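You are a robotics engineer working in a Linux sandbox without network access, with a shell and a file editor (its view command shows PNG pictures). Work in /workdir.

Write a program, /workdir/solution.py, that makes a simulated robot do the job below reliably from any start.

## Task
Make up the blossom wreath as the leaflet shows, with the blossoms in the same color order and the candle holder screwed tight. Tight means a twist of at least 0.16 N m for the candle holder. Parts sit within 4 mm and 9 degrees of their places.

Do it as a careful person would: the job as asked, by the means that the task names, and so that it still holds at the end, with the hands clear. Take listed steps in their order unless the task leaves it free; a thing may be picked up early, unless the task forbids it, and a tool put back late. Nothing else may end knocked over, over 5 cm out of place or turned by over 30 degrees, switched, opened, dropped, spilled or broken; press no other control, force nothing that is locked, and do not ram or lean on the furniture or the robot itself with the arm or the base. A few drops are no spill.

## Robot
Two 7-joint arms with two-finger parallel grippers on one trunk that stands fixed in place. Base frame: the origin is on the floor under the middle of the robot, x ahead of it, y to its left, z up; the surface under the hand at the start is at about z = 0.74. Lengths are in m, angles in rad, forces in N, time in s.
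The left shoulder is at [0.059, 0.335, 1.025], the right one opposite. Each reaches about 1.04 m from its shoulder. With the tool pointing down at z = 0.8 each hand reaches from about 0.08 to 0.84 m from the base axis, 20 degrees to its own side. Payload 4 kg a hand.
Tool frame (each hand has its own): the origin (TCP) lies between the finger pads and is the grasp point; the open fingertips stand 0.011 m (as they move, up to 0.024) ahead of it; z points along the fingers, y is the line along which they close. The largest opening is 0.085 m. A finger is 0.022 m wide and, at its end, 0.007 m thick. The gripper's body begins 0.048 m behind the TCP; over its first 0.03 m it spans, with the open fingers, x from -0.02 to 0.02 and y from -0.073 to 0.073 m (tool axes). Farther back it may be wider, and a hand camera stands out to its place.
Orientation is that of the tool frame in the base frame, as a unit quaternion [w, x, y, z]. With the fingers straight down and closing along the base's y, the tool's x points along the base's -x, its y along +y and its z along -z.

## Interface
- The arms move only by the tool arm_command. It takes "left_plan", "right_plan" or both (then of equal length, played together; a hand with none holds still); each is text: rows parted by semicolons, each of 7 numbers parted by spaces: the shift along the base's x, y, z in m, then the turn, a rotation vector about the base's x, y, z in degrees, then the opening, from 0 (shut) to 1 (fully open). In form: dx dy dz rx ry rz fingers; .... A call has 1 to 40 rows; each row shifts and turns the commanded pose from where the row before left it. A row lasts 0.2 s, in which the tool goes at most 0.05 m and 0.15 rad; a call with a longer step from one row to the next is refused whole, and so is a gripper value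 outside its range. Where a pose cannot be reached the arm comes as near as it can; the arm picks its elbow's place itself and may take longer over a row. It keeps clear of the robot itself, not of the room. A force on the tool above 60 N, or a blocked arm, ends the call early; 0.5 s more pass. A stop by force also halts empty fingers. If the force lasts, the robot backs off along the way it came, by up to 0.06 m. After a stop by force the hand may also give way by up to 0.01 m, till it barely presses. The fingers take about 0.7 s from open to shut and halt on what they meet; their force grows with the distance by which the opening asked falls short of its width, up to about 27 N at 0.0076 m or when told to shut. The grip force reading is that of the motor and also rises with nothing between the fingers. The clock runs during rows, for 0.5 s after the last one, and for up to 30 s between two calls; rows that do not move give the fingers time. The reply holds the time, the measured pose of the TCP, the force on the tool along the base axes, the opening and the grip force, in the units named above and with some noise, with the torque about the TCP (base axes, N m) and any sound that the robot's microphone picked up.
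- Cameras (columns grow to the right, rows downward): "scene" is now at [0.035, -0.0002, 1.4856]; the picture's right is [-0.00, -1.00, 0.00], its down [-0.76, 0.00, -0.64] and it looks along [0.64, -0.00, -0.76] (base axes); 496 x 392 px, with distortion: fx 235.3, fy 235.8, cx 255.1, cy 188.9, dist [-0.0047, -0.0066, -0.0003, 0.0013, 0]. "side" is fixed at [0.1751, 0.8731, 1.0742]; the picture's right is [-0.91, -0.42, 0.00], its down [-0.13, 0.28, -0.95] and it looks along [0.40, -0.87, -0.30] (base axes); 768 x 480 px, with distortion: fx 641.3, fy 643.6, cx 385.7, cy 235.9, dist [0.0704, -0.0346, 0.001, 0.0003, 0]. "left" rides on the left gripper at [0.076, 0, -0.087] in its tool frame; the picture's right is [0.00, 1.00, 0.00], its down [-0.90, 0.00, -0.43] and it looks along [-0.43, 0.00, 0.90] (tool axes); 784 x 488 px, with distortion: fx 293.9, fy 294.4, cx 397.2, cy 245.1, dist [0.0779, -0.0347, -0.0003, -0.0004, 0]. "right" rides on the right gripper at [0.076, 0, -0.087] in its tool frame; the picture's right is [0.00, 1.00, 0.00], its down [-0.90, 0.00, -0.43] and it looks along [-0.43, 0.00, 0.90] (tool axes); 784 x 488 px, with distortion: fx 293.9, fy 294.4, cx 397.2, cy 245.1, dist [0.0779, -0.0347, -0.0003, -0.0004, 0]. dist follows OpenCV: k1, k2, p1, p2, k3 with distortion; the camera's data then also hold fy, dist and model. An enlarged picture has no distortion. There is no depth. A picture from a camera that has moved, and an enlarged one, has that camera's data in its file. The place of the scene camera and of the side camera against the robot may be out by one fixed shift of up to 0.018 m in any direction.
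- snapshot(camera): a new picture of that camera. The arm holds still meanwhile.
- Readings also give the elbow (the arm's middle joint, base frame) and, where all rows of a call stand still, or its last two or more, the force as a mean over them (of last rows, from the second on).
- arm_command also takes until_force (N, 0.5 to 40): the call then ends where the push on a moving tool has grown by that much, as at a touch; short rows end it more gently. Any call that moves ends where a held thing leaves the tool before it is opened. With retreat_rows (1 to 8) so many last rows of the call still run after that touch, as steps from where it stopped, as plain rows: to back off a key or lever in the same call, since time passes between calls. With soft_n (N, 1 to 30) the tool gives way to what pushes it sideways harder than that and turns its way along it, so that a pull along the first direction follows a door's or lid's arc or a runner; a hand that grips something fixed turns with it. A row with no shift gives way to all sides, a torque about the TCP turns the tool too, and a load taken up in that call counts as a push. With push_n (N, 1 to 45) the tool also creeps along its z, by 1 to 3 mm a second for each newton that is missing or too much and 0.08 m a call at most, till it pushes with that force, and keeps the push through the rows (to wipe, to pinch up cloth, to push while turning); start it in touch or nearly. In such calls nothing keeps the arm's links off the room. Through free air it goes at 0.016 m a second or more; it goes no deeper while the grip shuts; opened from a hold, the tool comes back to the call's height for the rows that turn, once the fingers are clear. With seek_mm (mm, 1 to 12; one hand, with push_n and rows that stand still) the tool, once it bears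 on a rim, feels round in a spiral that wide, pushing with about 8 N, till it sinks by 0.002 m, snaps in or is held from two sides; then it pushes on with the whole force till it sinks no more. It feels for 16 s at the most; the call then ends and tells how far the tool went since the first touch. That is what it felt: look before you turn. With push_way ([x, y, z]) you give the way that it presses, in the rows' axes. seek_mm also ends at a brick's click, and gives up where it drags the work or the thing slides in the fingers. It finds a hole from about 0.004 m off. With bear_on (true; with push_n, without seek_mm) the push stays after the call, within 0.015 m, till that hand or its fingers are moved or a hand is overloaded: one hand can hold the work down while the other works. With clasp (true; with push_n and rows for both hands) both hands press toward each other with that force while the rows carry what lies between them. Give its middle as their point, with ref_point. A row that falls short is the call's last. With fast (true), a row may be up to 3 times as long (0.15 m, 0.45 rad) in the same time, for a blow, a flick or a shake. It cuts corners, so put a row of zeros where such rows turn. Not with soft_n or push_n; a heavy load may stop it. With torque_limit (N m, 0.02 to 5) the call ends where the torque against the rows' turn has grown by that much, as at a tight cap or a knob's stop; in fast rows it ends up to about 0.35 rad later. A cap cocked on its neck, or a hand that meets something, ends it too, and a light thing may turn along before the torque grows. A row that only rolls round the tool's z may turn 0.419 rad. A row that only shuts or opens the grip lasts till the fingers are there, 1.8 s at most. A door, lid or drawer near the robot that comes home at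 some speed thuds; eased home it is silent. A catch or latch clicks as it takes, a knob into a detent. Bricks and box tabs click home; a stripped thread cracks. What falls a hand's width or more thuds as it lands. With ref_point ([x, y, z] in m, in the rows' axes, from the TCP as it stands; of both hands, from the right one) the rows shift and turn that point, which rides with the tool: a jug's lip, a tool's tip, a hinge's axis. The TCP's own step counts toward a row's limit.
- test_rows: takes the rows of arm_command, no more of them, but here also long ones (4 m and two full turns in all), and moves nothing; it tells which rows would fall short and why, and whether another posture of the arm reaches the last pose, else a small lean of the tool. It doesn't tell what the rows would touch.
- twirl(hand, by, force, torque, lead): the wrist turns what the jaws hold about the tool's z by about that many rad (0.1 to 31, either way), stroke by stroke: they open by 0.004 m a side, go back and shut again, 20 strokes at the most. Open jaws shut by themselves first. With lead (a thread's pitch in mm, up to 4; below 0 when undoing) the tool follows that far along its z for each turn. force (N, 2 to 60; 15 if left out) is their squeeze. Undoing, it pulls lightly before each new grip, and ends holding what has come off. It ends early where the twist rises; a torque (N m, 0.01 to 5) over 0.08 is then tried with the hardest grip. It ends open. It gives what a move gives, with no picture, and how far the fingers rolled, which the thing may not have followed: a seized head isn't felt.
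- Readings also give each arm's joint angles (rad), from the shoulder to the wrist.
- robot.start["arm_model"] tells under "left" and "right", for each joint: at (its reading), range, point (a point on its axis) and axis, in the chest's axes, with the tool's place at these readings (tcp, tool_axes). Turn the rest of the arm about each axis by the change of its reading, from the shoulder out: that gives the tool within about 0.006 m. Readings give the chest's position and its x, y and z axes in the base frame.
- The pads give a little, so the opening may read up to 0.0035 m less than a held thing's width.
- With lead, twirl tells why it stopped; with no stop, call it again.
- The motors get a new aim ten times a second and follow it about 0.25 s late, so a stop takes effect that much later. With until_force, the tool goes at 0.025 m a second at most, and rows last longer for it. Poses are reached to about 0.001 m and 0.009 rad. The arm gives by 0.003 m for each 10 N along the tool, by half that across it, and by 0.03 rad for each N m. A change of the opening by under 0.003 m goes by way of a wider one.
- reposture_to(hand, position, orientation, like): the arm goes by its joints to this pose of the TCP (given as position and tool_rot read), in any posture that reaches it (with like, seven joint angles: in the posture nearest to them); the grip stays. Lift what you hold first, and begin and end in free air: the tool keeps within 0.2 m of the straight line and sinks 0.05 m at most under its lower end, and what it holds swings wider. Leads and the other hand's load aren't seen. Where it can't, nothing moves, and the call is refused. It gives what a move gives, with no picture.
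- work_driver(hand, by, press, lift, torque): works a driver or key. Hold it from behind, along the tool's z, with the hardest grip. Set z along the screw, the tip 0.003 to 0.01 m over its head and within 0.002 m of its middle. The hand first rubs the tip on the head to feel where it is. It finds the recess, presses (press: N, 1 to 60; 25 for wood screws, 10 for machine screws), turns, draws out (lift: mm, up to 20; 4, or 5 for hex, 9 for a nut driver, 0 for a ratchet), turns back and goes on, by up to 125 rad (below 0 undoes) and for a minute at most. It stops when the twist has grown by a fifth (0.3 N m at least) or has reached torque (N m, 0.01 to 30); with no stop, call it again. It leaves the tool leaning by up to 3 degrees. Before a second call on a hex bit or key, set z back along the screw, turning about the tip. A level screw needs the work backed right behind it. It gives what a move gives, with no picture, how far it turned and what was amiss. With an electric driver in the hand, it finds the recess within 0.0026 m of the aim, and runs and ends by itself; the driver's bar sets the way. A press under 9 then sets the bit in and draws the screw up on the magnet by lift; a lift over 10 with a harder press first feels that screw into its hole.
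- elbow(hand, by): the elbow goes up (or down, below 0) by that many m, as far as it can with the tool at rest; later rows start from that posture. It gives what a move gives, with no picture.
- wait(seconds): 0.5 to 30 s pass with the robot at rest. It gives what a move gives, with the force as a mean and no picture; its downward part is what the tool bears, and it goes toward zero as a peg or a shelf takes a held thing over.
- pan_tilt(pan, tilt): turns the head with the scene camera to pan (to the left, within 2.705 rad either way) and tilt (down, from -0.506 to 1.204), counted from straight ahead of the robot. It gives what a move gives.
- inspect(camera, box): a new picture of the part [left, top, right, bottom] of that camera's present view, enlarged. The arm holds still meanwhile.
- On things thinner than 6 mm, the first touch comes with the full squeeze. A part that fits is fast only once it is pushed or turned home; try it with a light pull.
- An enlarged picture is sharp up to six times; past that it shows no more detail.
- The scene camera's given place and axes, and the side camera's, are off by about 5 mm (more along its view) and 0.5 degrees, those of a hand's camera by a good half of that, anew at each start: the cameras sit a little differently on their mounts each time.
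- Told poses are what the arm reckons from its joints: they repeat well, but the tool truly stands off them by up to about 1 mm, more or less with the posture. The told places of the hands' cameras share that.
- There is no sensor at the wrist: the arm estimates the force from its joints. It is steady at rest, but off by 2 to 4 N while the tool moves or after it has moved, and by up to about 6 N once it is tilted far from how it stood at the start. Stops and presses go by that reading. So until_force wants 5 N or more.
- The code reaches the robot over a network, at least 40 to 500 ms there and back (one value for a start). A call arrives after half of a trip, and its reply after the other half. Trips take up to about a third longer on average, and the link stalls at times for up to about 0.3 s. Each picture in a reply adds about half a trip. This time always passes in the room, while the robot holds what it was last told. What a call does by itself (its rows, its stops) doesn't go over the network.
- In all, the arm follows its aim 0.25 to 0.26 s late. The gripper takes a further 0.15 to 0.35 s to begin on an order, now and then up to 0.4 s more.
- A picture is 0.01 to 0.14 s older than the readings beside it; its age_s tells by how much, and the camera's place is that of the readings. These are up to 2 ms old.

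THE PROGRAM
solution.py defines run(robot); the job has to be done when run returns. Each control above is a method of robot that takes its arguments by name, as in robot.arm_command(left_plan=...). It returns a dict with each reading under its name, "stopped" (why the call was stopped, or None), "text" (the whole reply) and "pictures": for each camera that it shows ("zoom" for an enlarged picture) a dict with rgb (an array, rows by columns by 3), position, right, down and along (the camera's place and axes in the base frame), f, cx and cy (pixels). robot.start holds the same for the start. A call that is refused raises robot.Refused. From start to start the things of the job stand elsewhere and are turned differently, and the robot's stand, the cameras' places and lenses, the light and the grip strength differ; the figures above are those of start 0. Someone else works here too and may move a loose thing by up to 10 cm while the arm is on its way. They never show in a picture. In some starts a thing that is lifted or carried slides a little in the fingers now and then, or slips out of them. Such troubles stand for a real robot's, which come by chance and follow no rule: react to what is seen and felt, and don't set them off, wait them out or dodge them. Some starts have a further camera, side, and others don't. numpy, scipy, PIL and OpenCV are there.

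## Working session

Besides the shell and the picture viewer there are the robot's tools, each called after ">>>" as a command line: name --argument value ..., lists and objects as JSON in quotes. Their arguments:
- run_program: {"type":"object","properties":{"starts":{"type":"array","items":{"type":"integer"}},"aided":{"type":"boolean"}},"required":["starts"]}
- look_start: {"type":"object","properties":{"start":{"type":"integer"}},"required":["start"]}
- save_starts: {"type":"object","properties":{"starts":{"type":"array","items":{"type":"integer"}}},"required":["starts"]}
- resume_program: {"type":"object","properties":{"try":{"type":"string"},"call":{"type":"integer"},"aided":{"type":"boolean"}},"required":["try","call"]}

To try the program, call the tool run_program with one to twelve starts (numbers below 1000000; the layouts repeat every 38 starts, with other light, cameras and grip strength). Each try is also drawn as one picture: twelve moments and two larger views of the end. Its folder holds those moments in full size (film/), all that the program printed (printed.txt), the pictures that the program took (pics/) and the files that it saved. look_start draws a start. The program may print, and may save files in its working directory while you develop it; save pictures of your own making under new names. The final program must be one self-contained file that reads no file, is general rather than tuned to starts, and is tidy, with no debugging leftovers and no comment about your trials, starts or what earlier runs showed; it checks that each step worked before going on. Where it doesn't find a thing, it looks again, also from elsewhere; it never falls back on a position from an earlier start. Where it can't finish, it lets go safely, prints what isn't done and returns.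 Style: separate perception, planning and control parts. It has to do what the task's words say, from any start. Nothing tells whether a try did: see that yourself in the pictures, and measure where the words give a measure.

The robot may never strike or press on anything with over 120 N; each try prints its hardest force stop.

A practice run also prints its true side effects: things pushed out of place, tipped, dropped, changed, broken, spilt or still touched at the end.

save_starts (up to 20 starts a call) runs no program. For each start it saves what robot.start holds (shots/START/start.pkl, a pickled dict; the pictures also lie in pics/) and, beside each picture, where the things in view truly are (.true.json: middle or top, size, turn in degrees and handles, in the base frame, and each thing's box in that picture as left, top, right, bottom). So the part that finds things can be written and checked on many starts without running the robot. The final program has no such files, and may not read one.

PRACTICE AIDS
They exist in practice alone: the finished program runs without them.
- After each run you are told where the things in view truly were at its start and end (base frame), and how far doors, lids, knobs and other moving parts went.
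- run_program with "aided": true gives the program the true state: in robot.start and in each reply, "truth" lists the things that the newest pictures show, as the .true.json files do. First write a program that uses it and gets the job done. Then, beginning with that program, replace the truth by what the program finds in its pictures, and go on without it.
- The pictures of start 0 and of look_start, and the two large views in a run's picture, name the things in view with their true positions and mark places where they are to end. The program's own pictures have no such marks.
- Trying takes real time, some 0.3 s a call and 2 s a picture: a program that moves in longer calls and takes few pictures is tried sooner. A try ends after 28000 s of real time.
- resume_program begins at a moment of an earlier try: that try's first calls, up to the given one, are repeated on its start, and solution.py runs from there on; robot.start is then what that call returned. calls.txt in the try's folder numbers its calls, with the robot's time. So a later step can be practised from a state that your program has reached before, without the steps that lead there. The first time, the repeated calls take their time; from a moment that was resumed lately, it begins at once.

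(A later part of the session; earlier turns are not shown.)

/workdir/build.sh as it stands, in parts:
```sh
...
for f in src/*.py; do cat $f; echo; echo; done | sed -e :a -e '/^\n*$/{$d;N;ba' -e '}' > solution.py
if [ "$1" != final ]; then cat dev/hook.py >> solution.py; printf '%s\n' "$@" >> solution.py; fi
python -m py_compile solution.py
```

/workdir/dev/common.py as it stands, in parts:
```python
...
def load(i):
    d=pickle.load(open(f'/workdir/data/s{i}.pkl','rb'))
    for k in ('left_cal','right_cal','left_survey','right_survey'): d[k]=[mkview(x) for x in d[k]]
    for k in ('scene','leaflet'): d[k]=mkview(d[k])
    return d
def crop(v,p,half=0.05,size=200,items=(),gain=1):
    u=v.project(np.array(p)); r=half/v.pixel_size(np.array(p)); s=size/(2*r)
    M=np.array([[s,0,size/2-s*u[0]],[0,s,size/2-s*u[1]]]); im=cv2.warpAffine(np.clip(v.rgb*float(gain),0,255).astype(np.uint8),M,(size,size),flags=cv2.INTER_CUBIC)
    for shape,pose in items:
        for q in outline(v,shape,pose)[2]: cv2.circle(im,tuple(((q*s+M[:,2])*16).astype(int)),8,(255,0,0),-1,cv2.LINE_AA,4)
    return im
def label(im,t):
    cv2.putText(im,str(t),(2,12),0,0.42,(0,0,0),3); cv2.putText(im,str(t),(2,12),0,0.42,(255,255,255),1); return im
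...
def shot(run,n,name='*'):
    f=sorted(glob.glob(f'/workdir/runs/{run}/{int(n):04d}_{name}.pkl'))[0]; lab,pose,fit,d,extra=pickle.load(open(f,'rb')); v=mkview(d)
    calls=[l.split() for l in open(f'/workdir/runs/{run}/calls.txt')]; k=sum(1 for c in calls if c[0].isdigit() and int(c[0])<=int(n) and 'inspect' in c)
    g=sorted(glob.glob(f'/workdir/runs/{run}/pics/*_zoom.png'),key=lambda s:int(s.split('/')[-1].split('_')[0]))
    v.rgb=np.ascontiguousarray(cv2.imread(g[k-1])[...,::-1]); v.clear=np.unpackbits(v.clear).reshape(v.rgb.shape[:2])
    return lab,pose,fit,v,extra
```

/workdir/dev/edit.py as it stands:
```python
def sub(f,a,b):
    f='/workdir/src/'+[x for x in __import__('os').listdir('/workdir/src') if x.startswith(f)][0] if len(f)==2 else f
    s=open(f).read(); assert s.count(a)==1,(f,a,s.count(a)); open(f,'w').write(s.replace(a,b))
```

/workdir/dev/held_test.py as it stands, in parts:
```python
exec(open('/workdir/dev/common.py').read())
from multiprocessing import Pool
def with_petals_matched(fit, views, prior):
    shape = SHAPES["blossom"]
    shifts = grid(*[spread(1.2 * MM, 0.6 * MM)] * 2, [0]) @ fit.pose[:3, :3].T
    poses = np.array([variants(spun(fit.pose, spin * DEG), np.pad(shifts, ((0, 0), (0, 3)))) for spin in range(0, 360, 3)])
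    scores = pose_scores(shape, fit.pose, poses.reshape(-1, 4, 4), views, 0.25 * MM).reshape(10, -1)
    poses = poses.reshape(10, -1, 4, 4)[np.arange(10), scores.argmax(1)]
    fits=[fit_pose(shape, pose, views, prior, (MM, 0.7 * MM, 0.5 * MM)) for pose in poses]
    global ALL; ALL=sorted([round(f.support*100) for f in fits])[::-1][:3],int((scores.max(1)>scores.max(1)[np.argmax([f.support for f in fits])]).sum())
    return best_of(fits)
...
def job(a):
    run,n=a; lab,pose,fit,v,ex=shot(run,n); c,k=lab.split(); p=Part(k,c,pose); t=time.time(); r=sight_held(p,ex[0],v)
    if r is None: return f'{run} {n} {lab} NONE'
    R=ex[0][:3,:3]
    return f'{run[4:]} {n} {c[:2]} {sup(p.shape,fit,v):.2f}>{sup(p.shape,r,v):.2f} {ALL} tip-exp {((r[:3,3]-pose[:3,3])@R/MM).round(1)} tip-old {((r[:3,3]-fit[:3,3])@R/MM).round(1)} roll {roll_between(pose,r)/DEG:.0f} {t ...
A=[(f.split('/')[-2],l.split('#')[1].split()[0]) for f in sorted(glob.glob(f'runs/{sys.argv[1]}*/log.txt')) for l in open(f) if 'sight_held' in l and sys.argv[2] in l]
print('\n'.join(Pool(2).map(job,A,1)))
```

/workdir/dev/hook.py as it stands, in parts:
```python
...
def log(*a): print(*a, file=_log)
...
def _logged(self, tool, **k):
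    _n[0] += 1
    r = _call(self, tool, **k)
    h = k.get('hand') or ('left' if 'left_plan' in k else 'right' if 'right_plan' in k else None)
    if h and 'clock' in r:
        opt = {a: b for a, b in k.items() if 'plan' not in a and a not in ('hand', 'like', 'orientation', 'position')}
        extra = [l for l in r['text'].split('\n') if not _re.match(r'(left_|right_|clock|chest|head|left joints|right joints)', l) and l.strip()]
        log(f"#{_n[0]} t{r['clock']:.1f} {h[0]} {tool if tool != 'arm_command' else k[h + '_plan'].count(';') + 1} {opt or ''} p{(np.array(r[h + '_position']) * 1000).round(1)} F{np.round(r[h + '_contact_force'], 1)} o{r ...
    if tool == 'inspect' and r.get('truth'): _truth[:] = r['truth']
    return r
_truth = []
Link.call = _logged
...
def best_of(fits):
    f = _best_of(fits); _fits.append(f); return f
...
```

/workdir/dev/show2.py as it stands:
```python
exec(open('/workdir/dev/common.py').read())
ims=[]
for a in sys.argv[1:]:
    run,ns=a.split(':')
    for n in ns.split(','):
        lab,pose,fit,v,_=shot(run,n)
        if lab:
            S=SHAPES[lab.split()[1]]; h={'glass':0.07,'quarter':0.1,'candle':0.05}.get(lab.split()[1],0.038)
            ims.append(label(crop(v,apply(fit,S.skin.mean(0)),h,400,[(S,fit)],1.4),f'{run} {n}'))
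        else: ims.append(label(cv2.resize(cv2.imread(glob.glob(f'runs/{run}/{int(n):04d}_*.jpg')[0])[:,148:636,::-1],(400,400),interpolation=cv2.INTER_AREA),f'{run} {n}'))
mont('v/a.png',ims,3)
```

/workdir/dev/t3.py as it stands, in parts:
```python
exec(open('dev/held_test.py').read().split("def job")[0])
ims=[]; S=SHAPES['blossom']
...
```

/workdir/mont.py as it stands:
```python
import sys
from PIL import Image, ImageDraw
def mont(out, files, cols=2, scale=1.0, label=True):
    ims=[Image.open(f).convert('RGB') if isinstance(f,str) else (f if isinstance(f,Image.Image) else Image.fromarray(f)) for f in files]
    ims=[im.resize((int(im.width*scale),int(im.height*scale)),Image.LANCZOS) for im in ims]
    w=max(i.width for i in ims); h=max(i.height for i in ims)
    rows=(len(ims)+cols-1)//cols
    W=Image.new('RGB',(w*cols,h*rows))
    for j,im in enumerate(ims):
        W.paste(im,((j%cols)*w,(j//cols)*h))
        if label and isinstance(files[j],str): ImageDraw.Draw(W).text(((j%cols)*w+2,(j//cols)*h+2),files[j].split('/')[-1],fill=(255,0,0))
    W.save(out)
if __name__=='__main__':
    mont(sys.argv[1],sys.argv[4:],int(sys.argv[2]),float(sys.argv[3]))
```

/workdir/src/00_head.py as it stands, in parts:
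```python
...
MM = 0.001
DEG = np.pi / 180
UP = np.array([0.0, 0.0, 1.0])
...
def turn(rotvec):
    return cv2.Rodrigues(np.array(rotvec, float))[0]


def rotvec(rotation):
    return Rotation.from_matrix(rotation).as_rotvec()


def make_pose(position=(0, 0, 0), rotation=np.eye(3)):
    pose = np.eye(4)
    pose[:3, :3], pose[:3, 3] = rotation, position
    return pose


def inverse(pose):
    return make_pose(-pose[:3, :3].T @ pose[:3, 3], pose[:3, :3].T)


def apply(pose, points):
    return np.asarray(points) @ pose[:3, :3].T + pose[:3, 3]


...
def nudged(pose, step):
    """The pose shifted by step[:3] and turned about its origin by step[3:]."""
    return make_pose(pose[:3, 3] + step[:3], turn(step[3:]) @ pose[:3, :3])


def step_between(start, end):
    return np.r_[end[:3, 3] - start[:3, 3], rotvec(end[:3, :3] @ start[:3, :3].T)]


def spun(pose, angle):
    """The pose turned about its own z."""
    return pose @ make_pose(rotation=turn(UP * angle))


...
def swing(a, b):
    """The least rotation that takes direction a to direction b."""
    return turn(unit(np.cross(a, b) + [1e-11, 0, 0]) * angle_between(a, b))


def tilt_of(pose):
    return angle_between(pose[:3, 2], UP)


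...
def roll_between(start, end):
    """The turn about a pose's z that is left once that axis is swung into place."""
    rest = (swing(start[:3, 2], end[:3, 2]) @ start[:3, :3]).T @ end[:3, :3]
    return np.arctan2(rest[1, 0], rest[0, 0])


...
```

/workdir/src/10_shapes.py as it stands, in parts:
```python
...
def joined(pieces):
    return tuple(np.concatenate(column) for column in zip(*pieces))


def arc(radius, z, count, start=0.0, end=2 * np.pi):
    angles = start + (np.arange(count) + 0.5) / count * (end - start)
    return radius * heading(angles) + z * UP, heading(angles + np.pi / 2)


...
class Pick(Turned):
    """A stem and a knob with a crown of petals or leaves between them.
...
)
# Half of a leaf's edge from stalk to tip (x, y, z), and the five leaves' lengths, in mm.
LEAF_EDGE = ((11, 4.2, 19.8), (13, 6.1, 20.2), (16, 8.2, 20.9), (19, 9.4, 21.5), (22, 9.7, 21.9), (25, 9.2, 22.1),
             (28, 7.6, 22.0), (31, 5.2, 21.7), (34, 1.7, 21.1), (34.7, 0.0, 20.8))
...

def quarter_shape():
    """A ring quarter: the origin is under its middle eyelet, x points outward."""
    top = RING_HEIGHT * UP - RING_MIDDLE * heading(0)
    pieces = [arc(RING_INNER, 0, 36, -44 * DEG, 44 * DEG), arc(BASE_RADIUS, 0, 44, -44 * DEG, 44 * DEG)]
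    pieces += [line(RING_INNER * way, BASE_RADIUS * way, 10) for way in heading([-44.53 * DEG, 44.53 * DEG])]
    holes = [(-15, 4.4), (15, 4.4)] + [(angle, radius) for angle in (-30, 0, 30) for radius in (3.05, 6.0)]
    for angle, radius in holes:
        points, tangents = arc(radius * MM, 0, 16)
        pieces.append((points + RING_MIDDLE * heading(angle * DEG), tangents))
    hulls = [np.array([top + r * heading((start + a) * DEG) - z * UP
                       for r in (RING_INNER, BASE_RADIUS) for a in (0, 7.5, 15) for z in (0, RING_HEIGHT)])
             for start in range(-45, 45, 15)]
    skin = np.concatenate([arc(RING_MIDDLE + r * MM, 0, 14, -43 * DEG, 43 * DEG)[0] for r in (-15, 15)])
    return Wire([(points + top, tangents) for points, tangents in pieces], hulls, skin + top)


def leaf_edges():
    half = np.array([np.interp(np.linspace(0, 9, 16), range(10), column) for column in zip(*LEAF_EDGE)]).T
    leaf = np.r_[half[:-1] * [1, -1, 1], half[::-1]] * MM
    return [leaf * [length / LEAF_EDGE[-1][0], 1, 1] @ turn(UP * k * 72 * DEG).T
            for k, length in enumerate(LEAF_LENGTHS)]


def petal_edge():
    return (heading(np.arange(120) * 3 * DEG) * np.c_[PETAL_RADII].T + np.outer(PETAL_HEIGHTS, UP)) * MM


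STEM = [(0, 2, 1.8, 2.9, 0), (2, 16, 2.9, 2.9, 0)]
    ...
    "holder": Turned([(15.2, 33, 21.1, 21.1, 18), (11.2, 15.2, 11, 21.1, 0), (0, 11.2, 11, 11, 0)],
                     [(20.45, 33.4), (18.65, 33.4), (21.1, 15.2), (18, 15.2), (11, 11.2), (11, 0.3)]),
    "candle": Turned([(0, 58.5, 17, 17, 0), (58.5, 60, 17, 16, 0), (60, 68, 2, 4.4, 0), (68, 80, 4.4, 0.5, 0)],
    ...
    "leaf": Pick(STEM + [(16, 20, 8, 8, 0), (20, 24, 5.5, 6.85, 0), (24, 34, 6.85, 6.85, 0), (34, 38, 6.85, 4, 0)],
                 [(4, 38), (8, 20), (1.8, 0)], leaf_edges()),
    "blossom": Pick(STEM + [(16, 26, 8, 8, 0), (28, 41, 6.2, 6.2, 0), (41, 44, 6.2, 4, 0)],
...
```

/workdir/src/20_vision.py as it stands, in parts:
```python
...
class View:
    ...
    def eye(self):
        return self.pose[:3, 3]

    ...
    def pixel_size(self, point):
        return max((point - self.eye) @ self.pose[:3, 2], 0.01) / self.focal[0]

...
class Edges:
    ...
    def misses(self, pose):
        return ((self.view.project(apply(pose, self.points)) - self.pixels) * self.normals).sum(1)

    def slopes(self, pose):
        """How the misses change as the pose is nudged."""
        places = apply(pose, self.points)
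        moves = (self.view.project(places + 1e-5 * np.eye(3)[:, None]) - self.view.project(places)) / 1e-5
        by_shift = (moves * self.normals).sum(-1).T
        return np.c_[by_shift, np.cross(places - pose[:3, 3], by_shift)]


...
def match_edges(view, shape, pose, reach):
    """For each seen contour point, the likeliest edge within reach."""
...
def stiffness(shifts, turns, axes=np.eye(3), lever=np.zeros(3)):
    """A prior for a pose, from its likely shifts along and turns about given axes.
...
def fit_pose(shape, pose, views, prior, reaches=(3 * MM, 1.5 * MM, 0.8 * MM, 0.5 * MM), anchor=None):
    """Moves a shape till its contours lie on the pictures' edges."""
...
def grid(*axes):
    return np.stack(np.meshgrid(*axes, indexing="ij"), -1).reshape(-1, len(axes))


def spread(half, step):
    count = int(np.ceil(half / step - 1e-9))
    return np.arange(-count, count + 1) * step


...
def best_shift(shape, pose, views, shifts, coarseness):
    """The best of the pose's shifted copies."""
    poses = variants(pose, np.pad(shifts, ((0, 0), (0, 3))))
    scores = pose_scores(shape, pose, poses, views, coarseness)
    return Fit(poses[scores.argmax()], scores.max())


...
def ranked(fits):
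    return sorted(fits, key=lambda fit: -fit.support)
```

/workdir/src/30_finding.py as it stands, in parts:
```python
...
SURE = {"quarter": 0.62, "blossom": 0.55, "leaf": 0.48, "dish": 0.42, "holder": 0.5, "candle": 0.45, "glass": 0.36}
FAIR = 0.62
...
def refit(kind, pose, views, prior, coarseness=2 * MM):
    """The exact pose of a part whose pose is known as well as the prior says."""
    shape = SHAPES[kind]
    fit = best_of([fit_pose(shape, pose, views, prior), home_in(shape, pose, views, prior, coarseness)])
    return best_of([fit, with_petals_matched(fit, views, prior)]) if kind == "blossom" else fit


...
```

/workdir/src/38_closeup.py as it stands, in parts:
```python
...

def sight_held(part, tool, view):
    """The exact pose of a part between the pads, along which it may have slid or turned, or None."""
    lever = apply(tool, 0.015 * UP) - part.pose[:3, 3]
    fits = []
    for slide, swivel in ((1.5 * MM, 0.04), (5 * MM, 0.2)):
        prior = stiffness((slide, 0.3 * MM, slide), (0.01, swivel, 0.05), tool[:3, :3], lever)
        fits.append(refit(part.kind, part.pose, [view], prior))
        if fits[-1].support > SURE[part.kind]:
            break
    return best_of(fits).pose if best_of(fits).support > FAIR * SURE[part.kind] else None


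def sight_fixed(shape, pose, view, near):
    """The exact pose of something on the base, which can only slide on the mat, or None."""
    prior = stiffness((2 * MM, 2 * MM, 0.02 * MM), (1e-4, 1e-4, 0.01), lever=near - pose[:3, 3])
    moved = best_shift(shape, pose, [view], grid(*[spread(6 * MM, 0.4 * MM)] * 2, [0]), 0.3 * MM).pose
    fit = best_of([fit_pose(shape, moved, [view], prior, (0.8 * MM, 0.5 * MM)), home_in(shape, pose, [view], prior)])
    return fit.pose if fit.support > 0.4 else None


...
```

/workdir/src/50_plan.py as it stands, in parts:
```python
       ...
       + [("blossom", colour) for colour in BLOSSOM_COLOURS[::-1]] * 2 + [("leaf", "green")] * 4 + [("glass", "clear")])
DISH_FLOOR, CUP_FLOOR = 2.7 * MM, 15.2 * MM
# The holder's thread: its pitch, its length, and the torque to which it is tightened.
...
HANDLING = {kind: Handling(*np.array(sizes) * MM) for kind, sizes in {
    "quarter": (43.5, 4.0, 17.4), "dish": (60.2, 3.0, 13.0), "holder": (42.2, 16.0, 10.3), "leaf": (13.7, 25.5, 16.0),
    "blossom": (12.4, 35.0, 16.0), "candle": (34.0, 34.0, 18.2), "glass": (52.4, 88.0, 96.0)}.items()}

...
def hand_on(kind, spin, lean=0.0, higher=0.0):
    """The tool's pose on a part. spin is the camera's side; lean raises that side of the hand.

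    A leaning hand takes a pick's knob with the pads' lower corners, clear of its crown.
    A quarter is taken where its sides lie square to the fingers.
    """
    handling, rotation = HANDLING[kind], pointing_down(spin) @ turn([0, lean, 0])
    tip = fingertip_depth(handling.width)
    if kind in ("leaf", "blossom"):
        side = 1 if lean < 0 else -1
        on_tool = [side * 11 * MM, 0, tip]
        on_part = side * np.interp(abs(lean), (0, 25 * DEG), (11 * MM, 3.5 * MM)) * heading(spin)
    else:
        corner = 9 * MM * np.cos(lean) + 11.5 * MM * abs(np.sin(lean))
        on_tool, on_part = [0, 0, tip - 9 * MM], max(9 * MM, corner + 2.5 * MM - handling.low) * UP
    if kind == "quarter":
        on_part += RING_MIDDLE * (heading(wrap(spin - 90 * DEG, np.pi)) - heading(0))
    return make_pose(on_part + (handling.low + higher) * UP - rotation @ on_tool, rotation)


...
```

View /workdir/v/a.png

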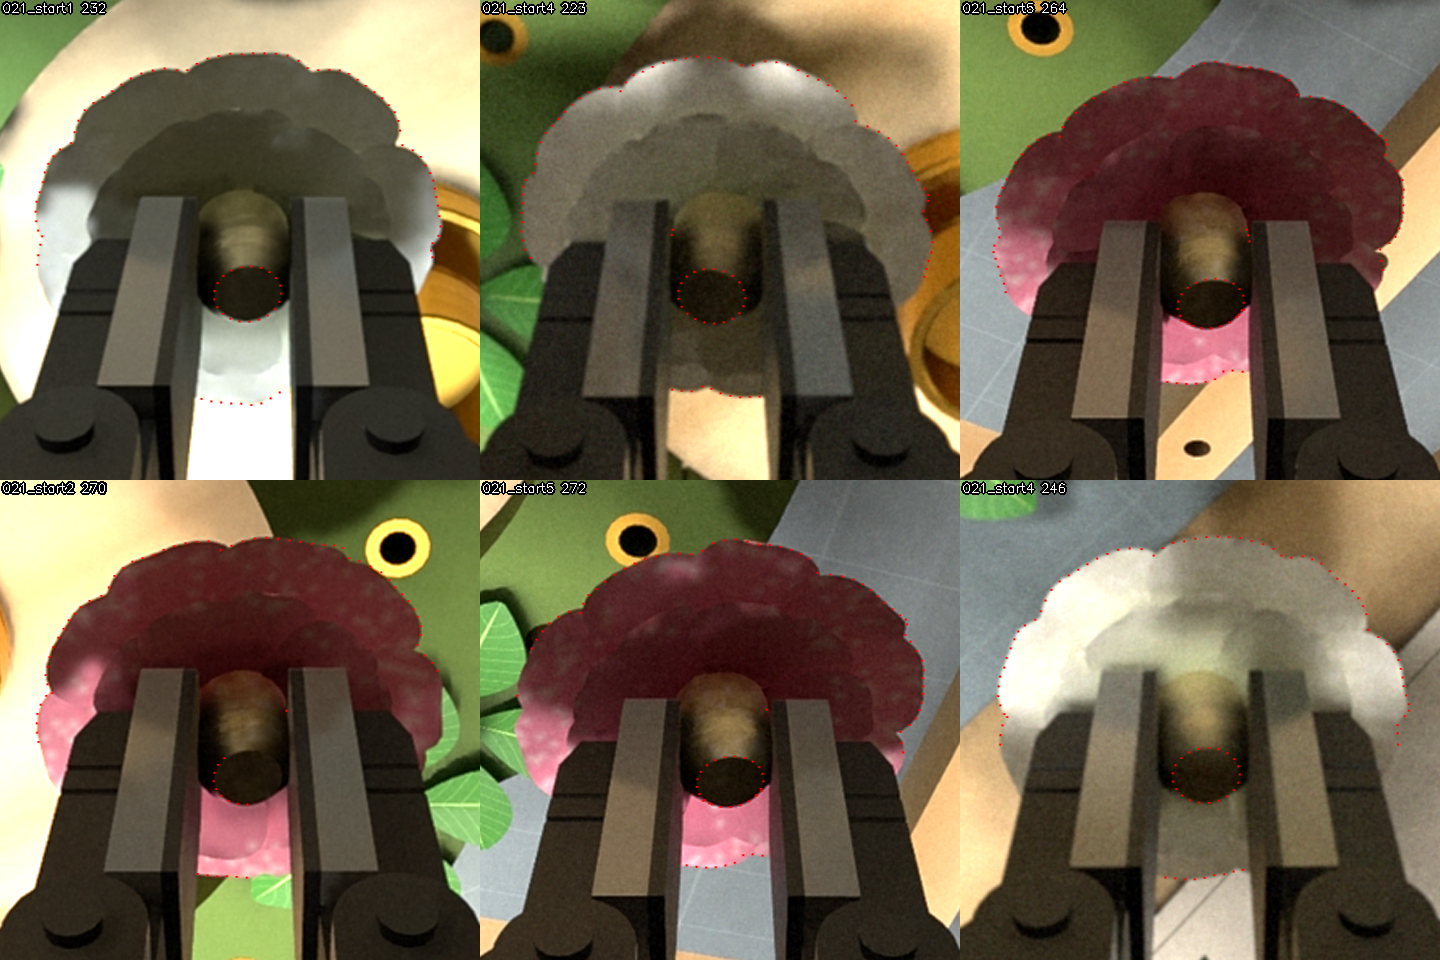

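```bash
cd /workdir && grep -B14 "^#204" runs/021_start0/log.txt | cut -c1-170; grep -B7 -A9 "left the tool" runs/021_start1/log.txt | cut -c1-150;  grep -B5 -A2 -E "o[0-9]\.[0-9] g[0-9] " runs/021_start4/log.txt | cut -c1-150; python dev/show2.py 021_start0:$(grep "sight_lying.*leaf" runs/021_start0/log.txt | tail -3 | sed 's/.*#\([0-9]*\) .*/\1/' | paste -sd,)
```

```text
#190 t443.7 r 4  p[473.5 -22.1 831.6] F[-0.8  1.5  1.9] o13.3 g26 
#191 t446.7 r 10 {'until_force': 9} p[473.4 -21.8 813.3] F[-2.1  1.3 -0.1] o13.3 g26 stopped in row 10 (right hand)
#192 t448.1 r 2  p[473.4 -21.7 813.3] F[-1.8  0.9 -0.9] o27.4 g0 
#193 t450.2 r 8  p[474.5 -21.5 888.7] F[ 0.4  0.8 -0.4] o27.4 g0 
   sight_lying #194 green leaf sup 0.52 d[ 0.2  0.5  0.4 -0.2 -0.3 -0.1] tilt 0.3 at [473.6 -21.4 764.6]  0.2s
#195 t454.4 r 10  p[ 713.4 -275.3  864.8] F[-1.   1.2 -1.6] o27.4 g0 
   sight_lying #196 green leaf sup 0.49 d[-0.1 -0.7  3.1 -3.3  2.5  0.5] tilt 53.1 at [ 684.  -304.8  752.5]  0.3s
#197 t456.4 r 5  p[ 715.3 -281.4  822. ] F[ 0.2 -0.9 -0.8] o27.4 g0 
#198 t458.6 r 8 {'until_force': 9} p[ 713.8 -289.2  793. ] F[-1.9 -0.9 -0.1] o27.4 g0 
#199 t460.2 r 2  p[ 713.1 -289.2  794. ] F[-1.3  0.1  2.6] o11.8 g22 
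#200 t461.4 r 4  p[ 712.4 -289.   801.6] F[0.5 0.4 1.2] o2.2 g0 stopped in row 4 (right hand): the held thing left the tool; the commanded pose is now the measured one
#201 t462.8 r 4  p[ 712.5 -289.   801.5] F[0.5 0.3 0.6] o2.2 g0 
#202 t464.4 r 2  p[ 712.4 -289.   801.5] F[0.3 0.3 0.7] o26.3 g0 
#203 t466.3 r 7  p[ 718.2 -271.   874.4] F[ 0.4 -0.3 -1. ] o26.3 g0 
#204 t469.6 r 13  p[ 688.3 -309.1  965.1] F[-1.   0.5  1. ] o26.3 g0 
   sight_lying #307 yellow blossom sup 0.78 d[ 0.9 -0.  -0.4 -0.5 -0.5 -0.1] tilt 0.7 at [ 537.8 -158.8  763.9]  0.3s
#308 t653.3 r 9  p[ 768.8 -340.3  874. ] F[-0.1  0.6  0.6] o26.0 g0 
   sight_lying #309 purple blossom sup 0.80 d[-0.4 -0.2 -1.   0.3  0.3  0.4] tilt 0.2 at [ 768.4 -341.1  739.4]  0.3s
#310 t655.4 r 5  p[ 768.5 -341.6  828.9] F[-0.5  0.5  1. ] o26.0 g0 
#311 t657.6 r 8 {'until_force': 9} p[ 768.7 -341.3  799. ] F[1.2 0.4 3.3] o26.0 g0 
#312 t659.6 r 2  p[ 768.6 -341.1  799.1] F[0.3 0.  3.7] o12.5 g32 
#313 t661.0 r 4  p[ 768.8 -341.8  820.3] F[ 0.5 -0.1 -0.4] o12.5 g32 
#314 t663.5 r 16  p[ 712.6 -182.8  842.1] F[1.3 1.5 1.6] o0.0 g23 stopped in row 8 (right hand): the held thing left the tool; the commanded pose is n
#315 t665.0 r 4  p[ 713.1 -184.7  842.9] F[-0.3 -0.1  2.3] o0.0 g23 
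#316 t666.4 r 2  p[ 713.1 -184.7  842.9] F[-0.3 -0.2  2.1] o26.0 g0 
#317 t668.6 r 8  p[ 714.1 -185.9  917.3] F[0.5 0.  1.1] o26.0 g0 
#318 t673.7 r 22  p[ 697.9 -193.1  960.1] F[ 1.2  0.8 -0.1] o26.0 g0 
#320 t675.9 r 6  p[ 600.9 -192.5  969.7] F[0.7 1.6 0.7] o26.0 g0 
#322 t677.9 r 5  p[ 654.9 -260.6  944.6] F[0.3 1.4 0.6] o26.0 g0 
#324 t692.4 r 20  p[ 721.  -195.5  823.9] F[0.4 0.5 0.9] o26.0 g0 
   sight_lying #325 purple blossom sup 0.77 d[-0.8 -0.4  0.1 -0.3  0.1 -0.1] tilt 52.2 at [ 752.9 -296.7  740.8]  0.2s
#326 t694.4 r 5  p[ 731.7 -229.5  795.9] F[ 0.7 -1.1  1.6] o26.0 g0 
```

View /workdir/v/a.png

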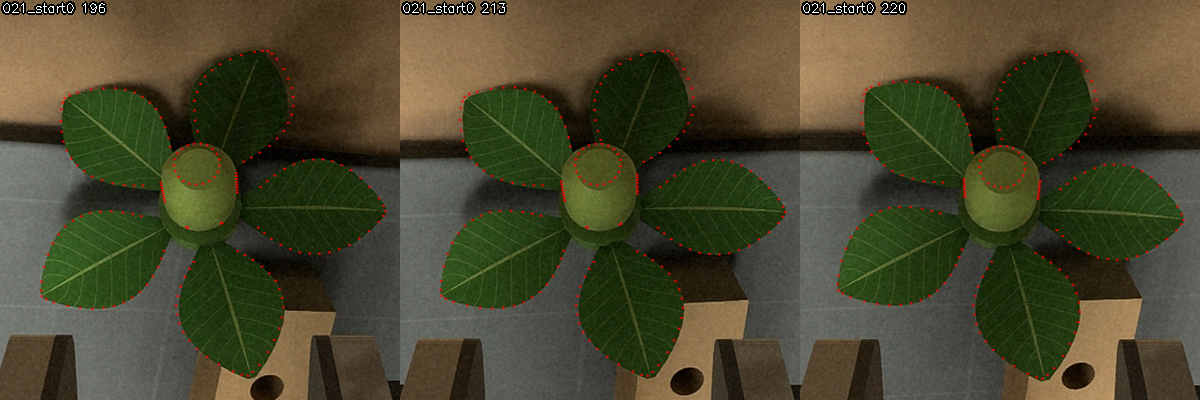

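```bash
cd /workdir && cat > dev/leaf_ba.py <<'E'
exec(open('/workdir/dev/common.py').read())
A=[(f.split('/')[-2],l.split('#')[1].split()[0],'held' in l) for f in sorted(glob.glob(f'runs/021*/log.txt')) for l in open(f) if 'sight_' in l and 'leaf' in l]
D=[]
for run,n,held in A:
    lab,pose,fit,v,ex=shot(run,n); D.append(dict(v=v,anchor=pose,pose=fit,held=held,name=f'{run[4:]} {n}',seated=abs(pose[2,3]-0.764)<0.002 and not held))
X0=np.array([9,11,13,16,19,22,25,28,31,33,34.7]); N=len(X0)
def edges(p):
    y=np.r_[p[:N-1],0]; z=p[N-1:2*N-1]; L=p[2*N-1:2*N+24].reshape(5,5)
    half=np.array([np.interp(np.linspace(0,N-1,17),range(N),c) for c in (X0,y,z)]).T; leaf=np.r_[half[:-1]*[1,-1,1],half[::-1]]
    return [((leaf*[l,w,1])@Rotation.from_euler('xyz',[r,pi,a],degrees=True).as_matrix().T+19*UP)*MM for a,pi,r,l,w in L]
def model(p):
    rt,zt,rb,zb=p[-4:]
    return Pick(STEM + [(16, 20, 8, 8, 0), (20, 24, 5.5, 6.85, 0), (24, 34, 6.85, 6.85, 0), (34, 38, 6.85, 4, 0)],[(1.8,0)],edges(p))
def fullmodel(p):
    S=model(p); rt,zt,rb,zb=p[-4:]; S.rims=joined([S.rims,arc(rt*MM,zt*MM,24),arc(rb*MM,zb*MM,40)]); return S
E0=np.array(LEAF_EDGE); p0=np.r_[np.interp(X0,E0[:,0],E0[:,1])[:-1],np.interp(X0,E0[:,0],E0[:,2])-19,np.array([[72*k,0,0,1,1] for k in range(5)]).ravel(),4.5,38.05,8.05,20.05]; p0[0]=2.2
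sig=np.r_[[2]*(N-1),[2]*N,[5,5,8,.05,.05]*5,1,1,1,1]
def prior(d):
    return stiffness((MM,MM,0.4*MM) if d['seated'] else 2*MM,(0.012,0.012,1) if d['seated'] else (0.04,0.04,1))
def assign(S,d):
    fs=[fit_pose(S,spun(d['pose'],k*72*DEG),[d['v']],prior(d)*10,(2*MM,MM,.7*MM,.5*MM),anchor=spun(d['anchor'],roll_between(d['anchor'],d['pose'])+k*72*DEG)) for k in range(5)]
    f=ranked(fs); d['pose']=f[0].pose; d['sup']=(f[0].support,f[1].support)
def solve(p,DD,reach):
    S=fullmodel(p); pts0=S.rims[0]; J=np.array([(fullmodel(p+e*1e-3*sig).rims[0]-pts0)/1e-3 for e in np.eye(len(p))])
    H=np.eye(len(p)); g=-(p-p0)/sig
    for d in DD:
        v,P=d['v'],d['pose']; m=match_edges(v,S,P,reach); ok=m.index<len(pts0); px=v.pixel_size(P[:3,3]); r=m.misses(P)*px; A=m.slopes(P)*px
        B=np.zeros((len(r),len(p))); B[ok]=np.einsum('pnk,nk->np',J[:,m.index[ok]]@P[:3,:3].T,A[ok,:3])
        w=m.weights/(1+(r/(0.3*reach))**2)**2/(0.5*MM)**2; Pr=prior(d); an=spun(d['anchor'],roll_between(d['anchor'],P))
        AA=np.linalg.inv(A.T@(A*w[:,None])+Pr); AB=A.T@(B*w[:,None]); ga=-A.T@(w*r)+Pr@step_between(P,an)
        H+=B.T@(B*w[:,None])-AB.T@AA@AB; g+=-B.T@(w*r)-AB.T@AA@ga; d['_']=AA,AB,ga
    dp=np.linalg.solve(H,g)
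    for d in DD: AA,AB,ga=d['_']; d['pose']=nudged(d['pose'],AA@(ga-AB@dp))
    return p+dp*sig
p=p0.copy(); first=[d for d in D if d['seated']][2]
for r in (2,1.5,1,0.7): p=solve(p,[first],r*MM)
for it,frac in enumerate((0.08,0.15,0.3,0.6,1,1)):
    S=fullmodel(p)
    for d in D: assign(S,d)
    DD=sorted(D,key=lambda d:d['sup'][1]-d['sup'][0])[:int(len(D)*frac)]
    for r in (1.5,1,1,0.6,0.6): p=solve(p,DD,r*MM)
    print(it,np.mean([d['sup'] for d in D],0),flush=True)
print(np.c_[X0,np.r_[p[:N-1],0],p[N-1:2*N-1]].round(2).tolist()); print(p[2*N-1:2*N+24].reshape(5,5).round(3).tolist(),p[-4:])
print(' '.join(f"{d['sup'][0]:.2f}/{d['sup'][1]:.2f}" for d in D))
e=np.array([np.r_[(d['pose'][:3,3]-d['anchor'][:3,3])@d['pose'][:3,:3]/MM,d['pose'][2,:2]/DEG] for d in D if d['seated']]); print(e.mean(0),e.std(0))
print([(d['name'],(d['pose'][:3,3]/MM).round(1),round(tilt_of(d['pose'])/DEG)) for d in D if tilt_of(d['pose'])>0.3])
S=fullmodel(p); mont('v/a.png',[label(crop(d['v'],apply(d['pose'],0.022*UP),0.04,480,[(S,d['pose'])],1.7),d['name']) for d in (D[0],D[9],D[13])],3)
E
timeout 570 python dev/leaf_ba.py
```

```text
0 [0.7001 0.5456]
1 [0.7259 0.549 ]
2 [0.7291 0.5509]
3 [0.7306 0.5515]
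4 [0.7325 0.5515]
5 [0.7328 0.5522]
[[9.0, 3.27, 0.1], [11.0, 4.85, 0.68], [13.0, 6.39, 1.31], [16.0, 8.21, 2.06], [19.0, 9.5, 2.7], [22.0, 9.75, 3.06], [25.0, 9.22, 3.23], [28.0, 7.57, 3.14], [31.0, 5.04, 2.78], [33.0, 3.01, 2.47], [34.7, 0.0, 1.9]]
[[1.125, 0.27, -0.074, 1.006, 1.001], [72.129, 0.221, 0.132, 1.001, 1.001], [143.958, 0.149, 0.132, 1.003, 1.0], [217.415, 0.199, -0.002, 1.019, 1.002], [289.009, 0.196, -0.018, 1.029, 1.002]] [ 3.9885 37.9988  8.05   20.05  ]
0.83/0.62 0.81/0.66 0.75/0.58 0.76/0.57 0.76/0.59 0.72/0.55 0.76/0.57 0.80/0.60 0.72/0.54 0.81/0.59 0.81/0.58 0.67/0.53 0.79/0.60 0.61/0.52 0.70/0.54 0.80/0.57 0.70/0.47 0.73/0.53 0.77/0.57 0.74/0.55 0.69/0.49 0.78/0.60 0.75/0.60 0.75/0.56 0.82/0.59 0.70/0.47 0.77/0.57 0.81/0.62 0.67/0.49 0.75/0.57 0.78/0.57 0.76/0.62 0.75/0.57 0.80/0.60 0.75/0.55 0.77/0.59 0.72/0.55 0.64/0.48 0.64/0.47 0.67/0.52 0.65/0.46 0.65/0.50 0.74/0.58 0.58/0.49 0.70/0.52 0.76/0.57 0.72/0.55 0.64/0.49 0.79/0.55 0.71/0.57 0.70/0.49 0.76/0.59 0.69/0.50 0.72/0.53 0.78/0.58 0.63/0.49 0.74/0.54 0.80/0.61 0.70/0.56 0.71/0.56
[-0.0606 -0.0558 -0.0228  0.023   0.0348] [0.6299 0.6134 0.0773 0.086  0.0729]
[('start0 196', array([ 683.4, -304.2,  749.5]), 50), ('start0 213', array([ 683.5, -302.5,  749.3]), 50), ('start0 220', array([ 683.1, -302.3,  749.8]), 50)]
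```

View /workdir/v/a.png

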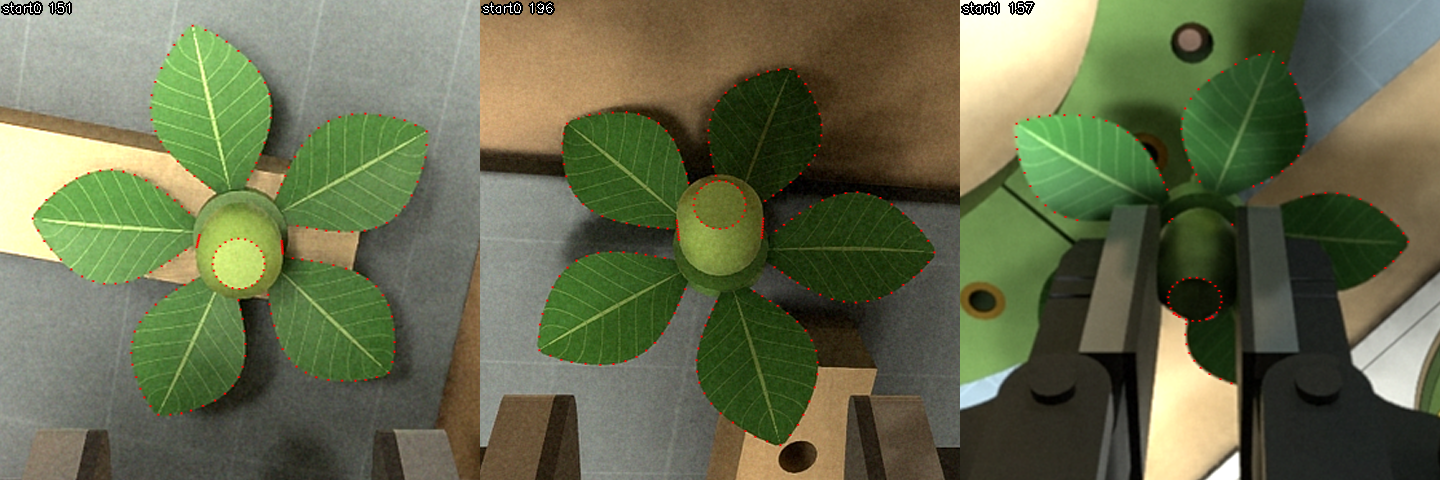

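```bash
cd /workdir && python - <<'E'
exec(open('dev/edit.py').read())
s=open('src/10_shapes.py').read()
a=s.index("# Half of a leaf's edge"); b=s.index("\n\ndef quarter_shape")
s=s[:a]+'''# Half of a leaf's edge from stalk to tip (x, y, z in mm), and each leaf's turn in degrees and its stretch.
LEAF_EDGE = ((9, 3.3, 19.1), (11, 4.9, 19.6), (13, 6.4, 20.3), (16, 8.2, 21.0), (19, 9.5, 21.6), (22, 9.8, 22.0),
             (25, 9.2, 22.1), (28, 7.6, 22.0), (31, 5.0, 21.7), (33, 3.0, 21.4), (34.7, 0.0, 20.8))
LEAVES = ((1.1, 1.006), (72.1, 1.001), (144.0, 1.003), (217.4, 1.019), (289.0, 1.029))
'''+s[b:]
a=s.index("def leaf_edges"); b=s.index("\n\ndef petal_edge")
s=s[:a]+'''def leaf_edges():
    half = np.array([np.interp(np.linspace(0, 10, 17), range(11), column) for column in zip(*LEAF_EDGE)]).T
    leaf = np.r_[half[:-1] * [1, -1, 1], half[::-1]] * MM
    return [leaf * [stretch, 1, 1] @ turn(UP * angle * DEG).T for angle, stretch in LEAVES]
'''+s[b:]
open('src/10_shapes.py','w').write(s)
sub('10','[(4, 38), (8, 20), (1.8, 0)]','[(4, 38), (1.8, 0)]')
sub('10','(21.1, 15.2), (18, 15.2), (11, 11.2)','(21.1, 15.2), (18, 18.2), (11, 11.2)')
sub('30','''    return best_of([fit, with_petals_matched(fit, views, prior)]) if kind == "blossom" else fit
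''','''    if kind == "leaf":
        return best_of(fit_pose(shape, spun(fit.pose, spin * DEG), views, prior, (1.5 * MM, MM, 0.7 * MM, 0.5 * MM))
                       for spin in range(0, 360, 72))
    return best_of([fit, with_petals_matched(fit, views, prior)]) if kind == "blossom" else fit
''')
sub('50','DISH_FLOOR, CUP_FLOOR = 2.7 * MM, 15.2 * MM','DISH_FLOOR, CUP_FLOOR = 3 * MM, 18 * MM')
sub('50','"leaf": (13.7, 25.5, 16.0)','"leaf": (13.7, 24.5, 16.0)')
sub('50','"candle": (34.0, 34.0, 18.2), "glass": (52.4, 88.0, 96.0)','"candle": (34.0, 26.0, 15.4), "glass": (52.4, 77.0, 98.0)')
sub('50','np.interp(abs(lean), (0, 25 * DEG), (11 * MM, 3.5 * MM))','np.interp(abs(lean) / DEG, (0, 25, 55), (11, 3, -0.5)) * MM')
s=open('src/38_closeup.py').read()
a=s.index("def sight_held"); b=s.index("\n\ndef sight_fixed")
s=s[:a]+'''def sight_held(part, tool, view):
    """The exact pose of a part between the pads, along which it may have slid or turned, or None."""
    pinch = tool @ make_pose(0.018 * UP)
    wobble = 0.07 if isinstance(part.shape, Pick) else 0.01

    def fitted(pose, slide):
        prior = stiffness((slide, 0.3 * MM, slide), (wobble, 30 * slide, 0.05), tool[:3, :3], (pinch - pose)[:3, 3])
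        return refit(part.kind, pose, [view], prior)

    fits = [fitted(part.pose, 1.5 * MM)]
    if fits[0].support < 1.15 * SURE[part.kind]:
        slides = grid(spread(0.012, 1.5 * MM), [0], np.arange(-0.012, 0.04, 1.5 * MM)) @ tool[:3, :3].T
        swivels = [pinch @ make_pose(rotation=turn([0, angle, 0])) @ inverse(pinch) for angle in spread(0.5, 0.05)]
        rough = ranked(best_shift(part.shape, swivel @ part.pose, [view], slides, MM) for swivel in swivels)
        fits += [fitted(fit.pose, 3 * MM) for fit in rough[:4]]
    return best_of(fits).pose if best_of(fits).support > FAIR * SURE[part.kind] else None
'''+s[b:]
open('src/38_closeup.py','w').write(s)
s=open('dev/held_test.py').read(); a=s.index('def with_petals'); b=s.index('def sup'); s=s[:a]+s[b:]
s=s.replace("{ALL} ","").replace("tip-old {((r[:3,3]-fit[:3,3])@R/MM).round(1)} roll {roll_between(pose,r)/DEG:.0f}","tilt {(rotvec(swing(pose[:3,2],r[:3,2]))@R/DEG).round(1)[:2]}").replace("sys.argv[2] in l","__import__('re').search(sys.argv[2],l)").replace("{c[:2]}","{k}").replace(" {time.time()-t:.1f}s","")
open('dev/held_test.py','w').write(s)
sub('dev/hook.py',"g{r[h + '_gripper_force']:.0f}\"","g{r[h + '_gripper_force']:.0f}\"")
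sub('dev/hook.py','''    if tool == 'inspect' and''','''        _pk.dump((_n[0], tool, k, h, {a: r[a] for a in r if a.startswith(h)}), _moves); _moves.flush()
    if tool == 'inspect' and''')
sub('dev/hook.py','_truth = []','_truth = []; _moves = open("moves.bin", "wb")')
E
python dev/held_test.py 021 "holder|glass|dish"; python dev/held_test.py 021 "leaf|bloss" | awk '{print $4}' | tr '\n' ' '; python - <<'E'
exec(open('/workdir/dev/common.py').read())
s=pickle.load(open('/workdir/shots/0/start.pkl','rb')); m=s['arm_model']['right']; print(np.array(m['range']).T); P=np.array(m['point']); print(np.linalg.norm(np.diff(np.r_[P,[m['tcp']]],axis=0),axis=1), m['axis'][0])
E
```

```text
start0 113 dish 0.37>0.38 tip-exp [-0.8 -0.1  2.9] tilt [ 0.1 -1.3]
start0 128 holder 0.64>0.65 tip-exp [0.3 0.  0.8] tilt [0.2 0.2]
start1 113 dish 0.38>0.38 tip-exp [-2.   0.2  1.4] tilt [-0.3 -3.2]
start1 128 holder 0.74>0.74 tip-exp [0.1 0.2 0.4] tilt [-0.   0.6]
start1 393 glass 0.27>0.63 tip-exp [ 0.2 -1.1 16.7] tilt [0.7 0. ]
start1 401 glass 0.39>0.58 tip-exp [-3.7 -1.5 18.5] tilt [ 1.1 -8.1]
start2 113 dish 0.47>0.47 tip-exp [ 0.  -0.   0.1] tilt [0.2 0. ]
start2 128 holder 0.51>0.58 tip-exp [0.7 0.1 0.1] tilt [-0.4  0.3]
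start2 136 holder 0.52>0.50 tip-exp [ 0.  -0.1  0.1] tilt [0.4 0.2]
start4 113 dish 0.52>0.52 tip-exp [-0.2 -0.2  1. ] tilt [1.7 2.3]
start4 128 holder 0.73>0.72 tip-exp [0.1 0.  0.3] tilt [0.4 0.5]
start4 407 glass 0.67>0.67 tip-exp [-0.  -0.5 -0. ] tilt [ 0.4 -0.1]
start5 115 dish 0.54>0.54 tip-exp [0.4 0.  0.4] tilt [ 0.7 -0.2]
start5 130 holder 0.72>0.72 tip-exp [0.2 0.2 0. ] tilt [-0.6  0.4]
start5 395 glass 0.68>0.67 tip-exp [-0.4  0.3  0.6] tilt [-0.1  0.1]
0.50>0.82 0.52>0.76 0.64>0.80 0.45>0.70 0.32>0.70 0.32>0.74 0.41>0.75 0.71>0.71 0.44>0.78 0.74>0.75 0.70>0.71 0.75>0.76 0.74>0.75 0.80>0.80 0.72>0.72 0.79>0.81 0.32>0.71 0.33>0.71 0.56>0.77 0.39>0.77 0.71>0.71 0.79>0.79 0.78>0.79 0.50>0.73 0.56>0.67 0.74>0.76 0.76>0.76 0.70>0.70 0.83>0.83 0.44>0.64 0.44>0.69 0.47>0.60 0.44>0.72 0.37>0.65 0.54>0.62 0.53>0.63 0.74>0.74 0.71>0.73 0.71>0.72 0.68>0.68 0.68>0.69 0.65>0.64 0.66>0.72 0.48>0.71 0.36>0.65 0.51>0.69 0.69>0.69 0.71>0.71 0.65>0.67 0.39>0.69 0.48>0.66 0.62>0.67 0.64>0.69 0.62>0.70 0.62>0.69 0.70>0.70 0.74>0.74 0.71>0.71 0.68>0.69 [[-3.0543 -2.1991 -3.0543  0.0349 -3.0543 -2.042  -3.0543]
 [ 3.0543  2.1991  3.0543  2.5307  3.0543  2.042   3.0543]]
[0.1285 0.2105 0.2105 0.2086 0.1059 0.1674 0.1421] [0.0, 0.0, 1.0]
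```

```bash
cd /workdir && python dev/show2.py 021_start0:107,113 021_start1:113 021_start4:107,113,120
```

```text
(no output)
```

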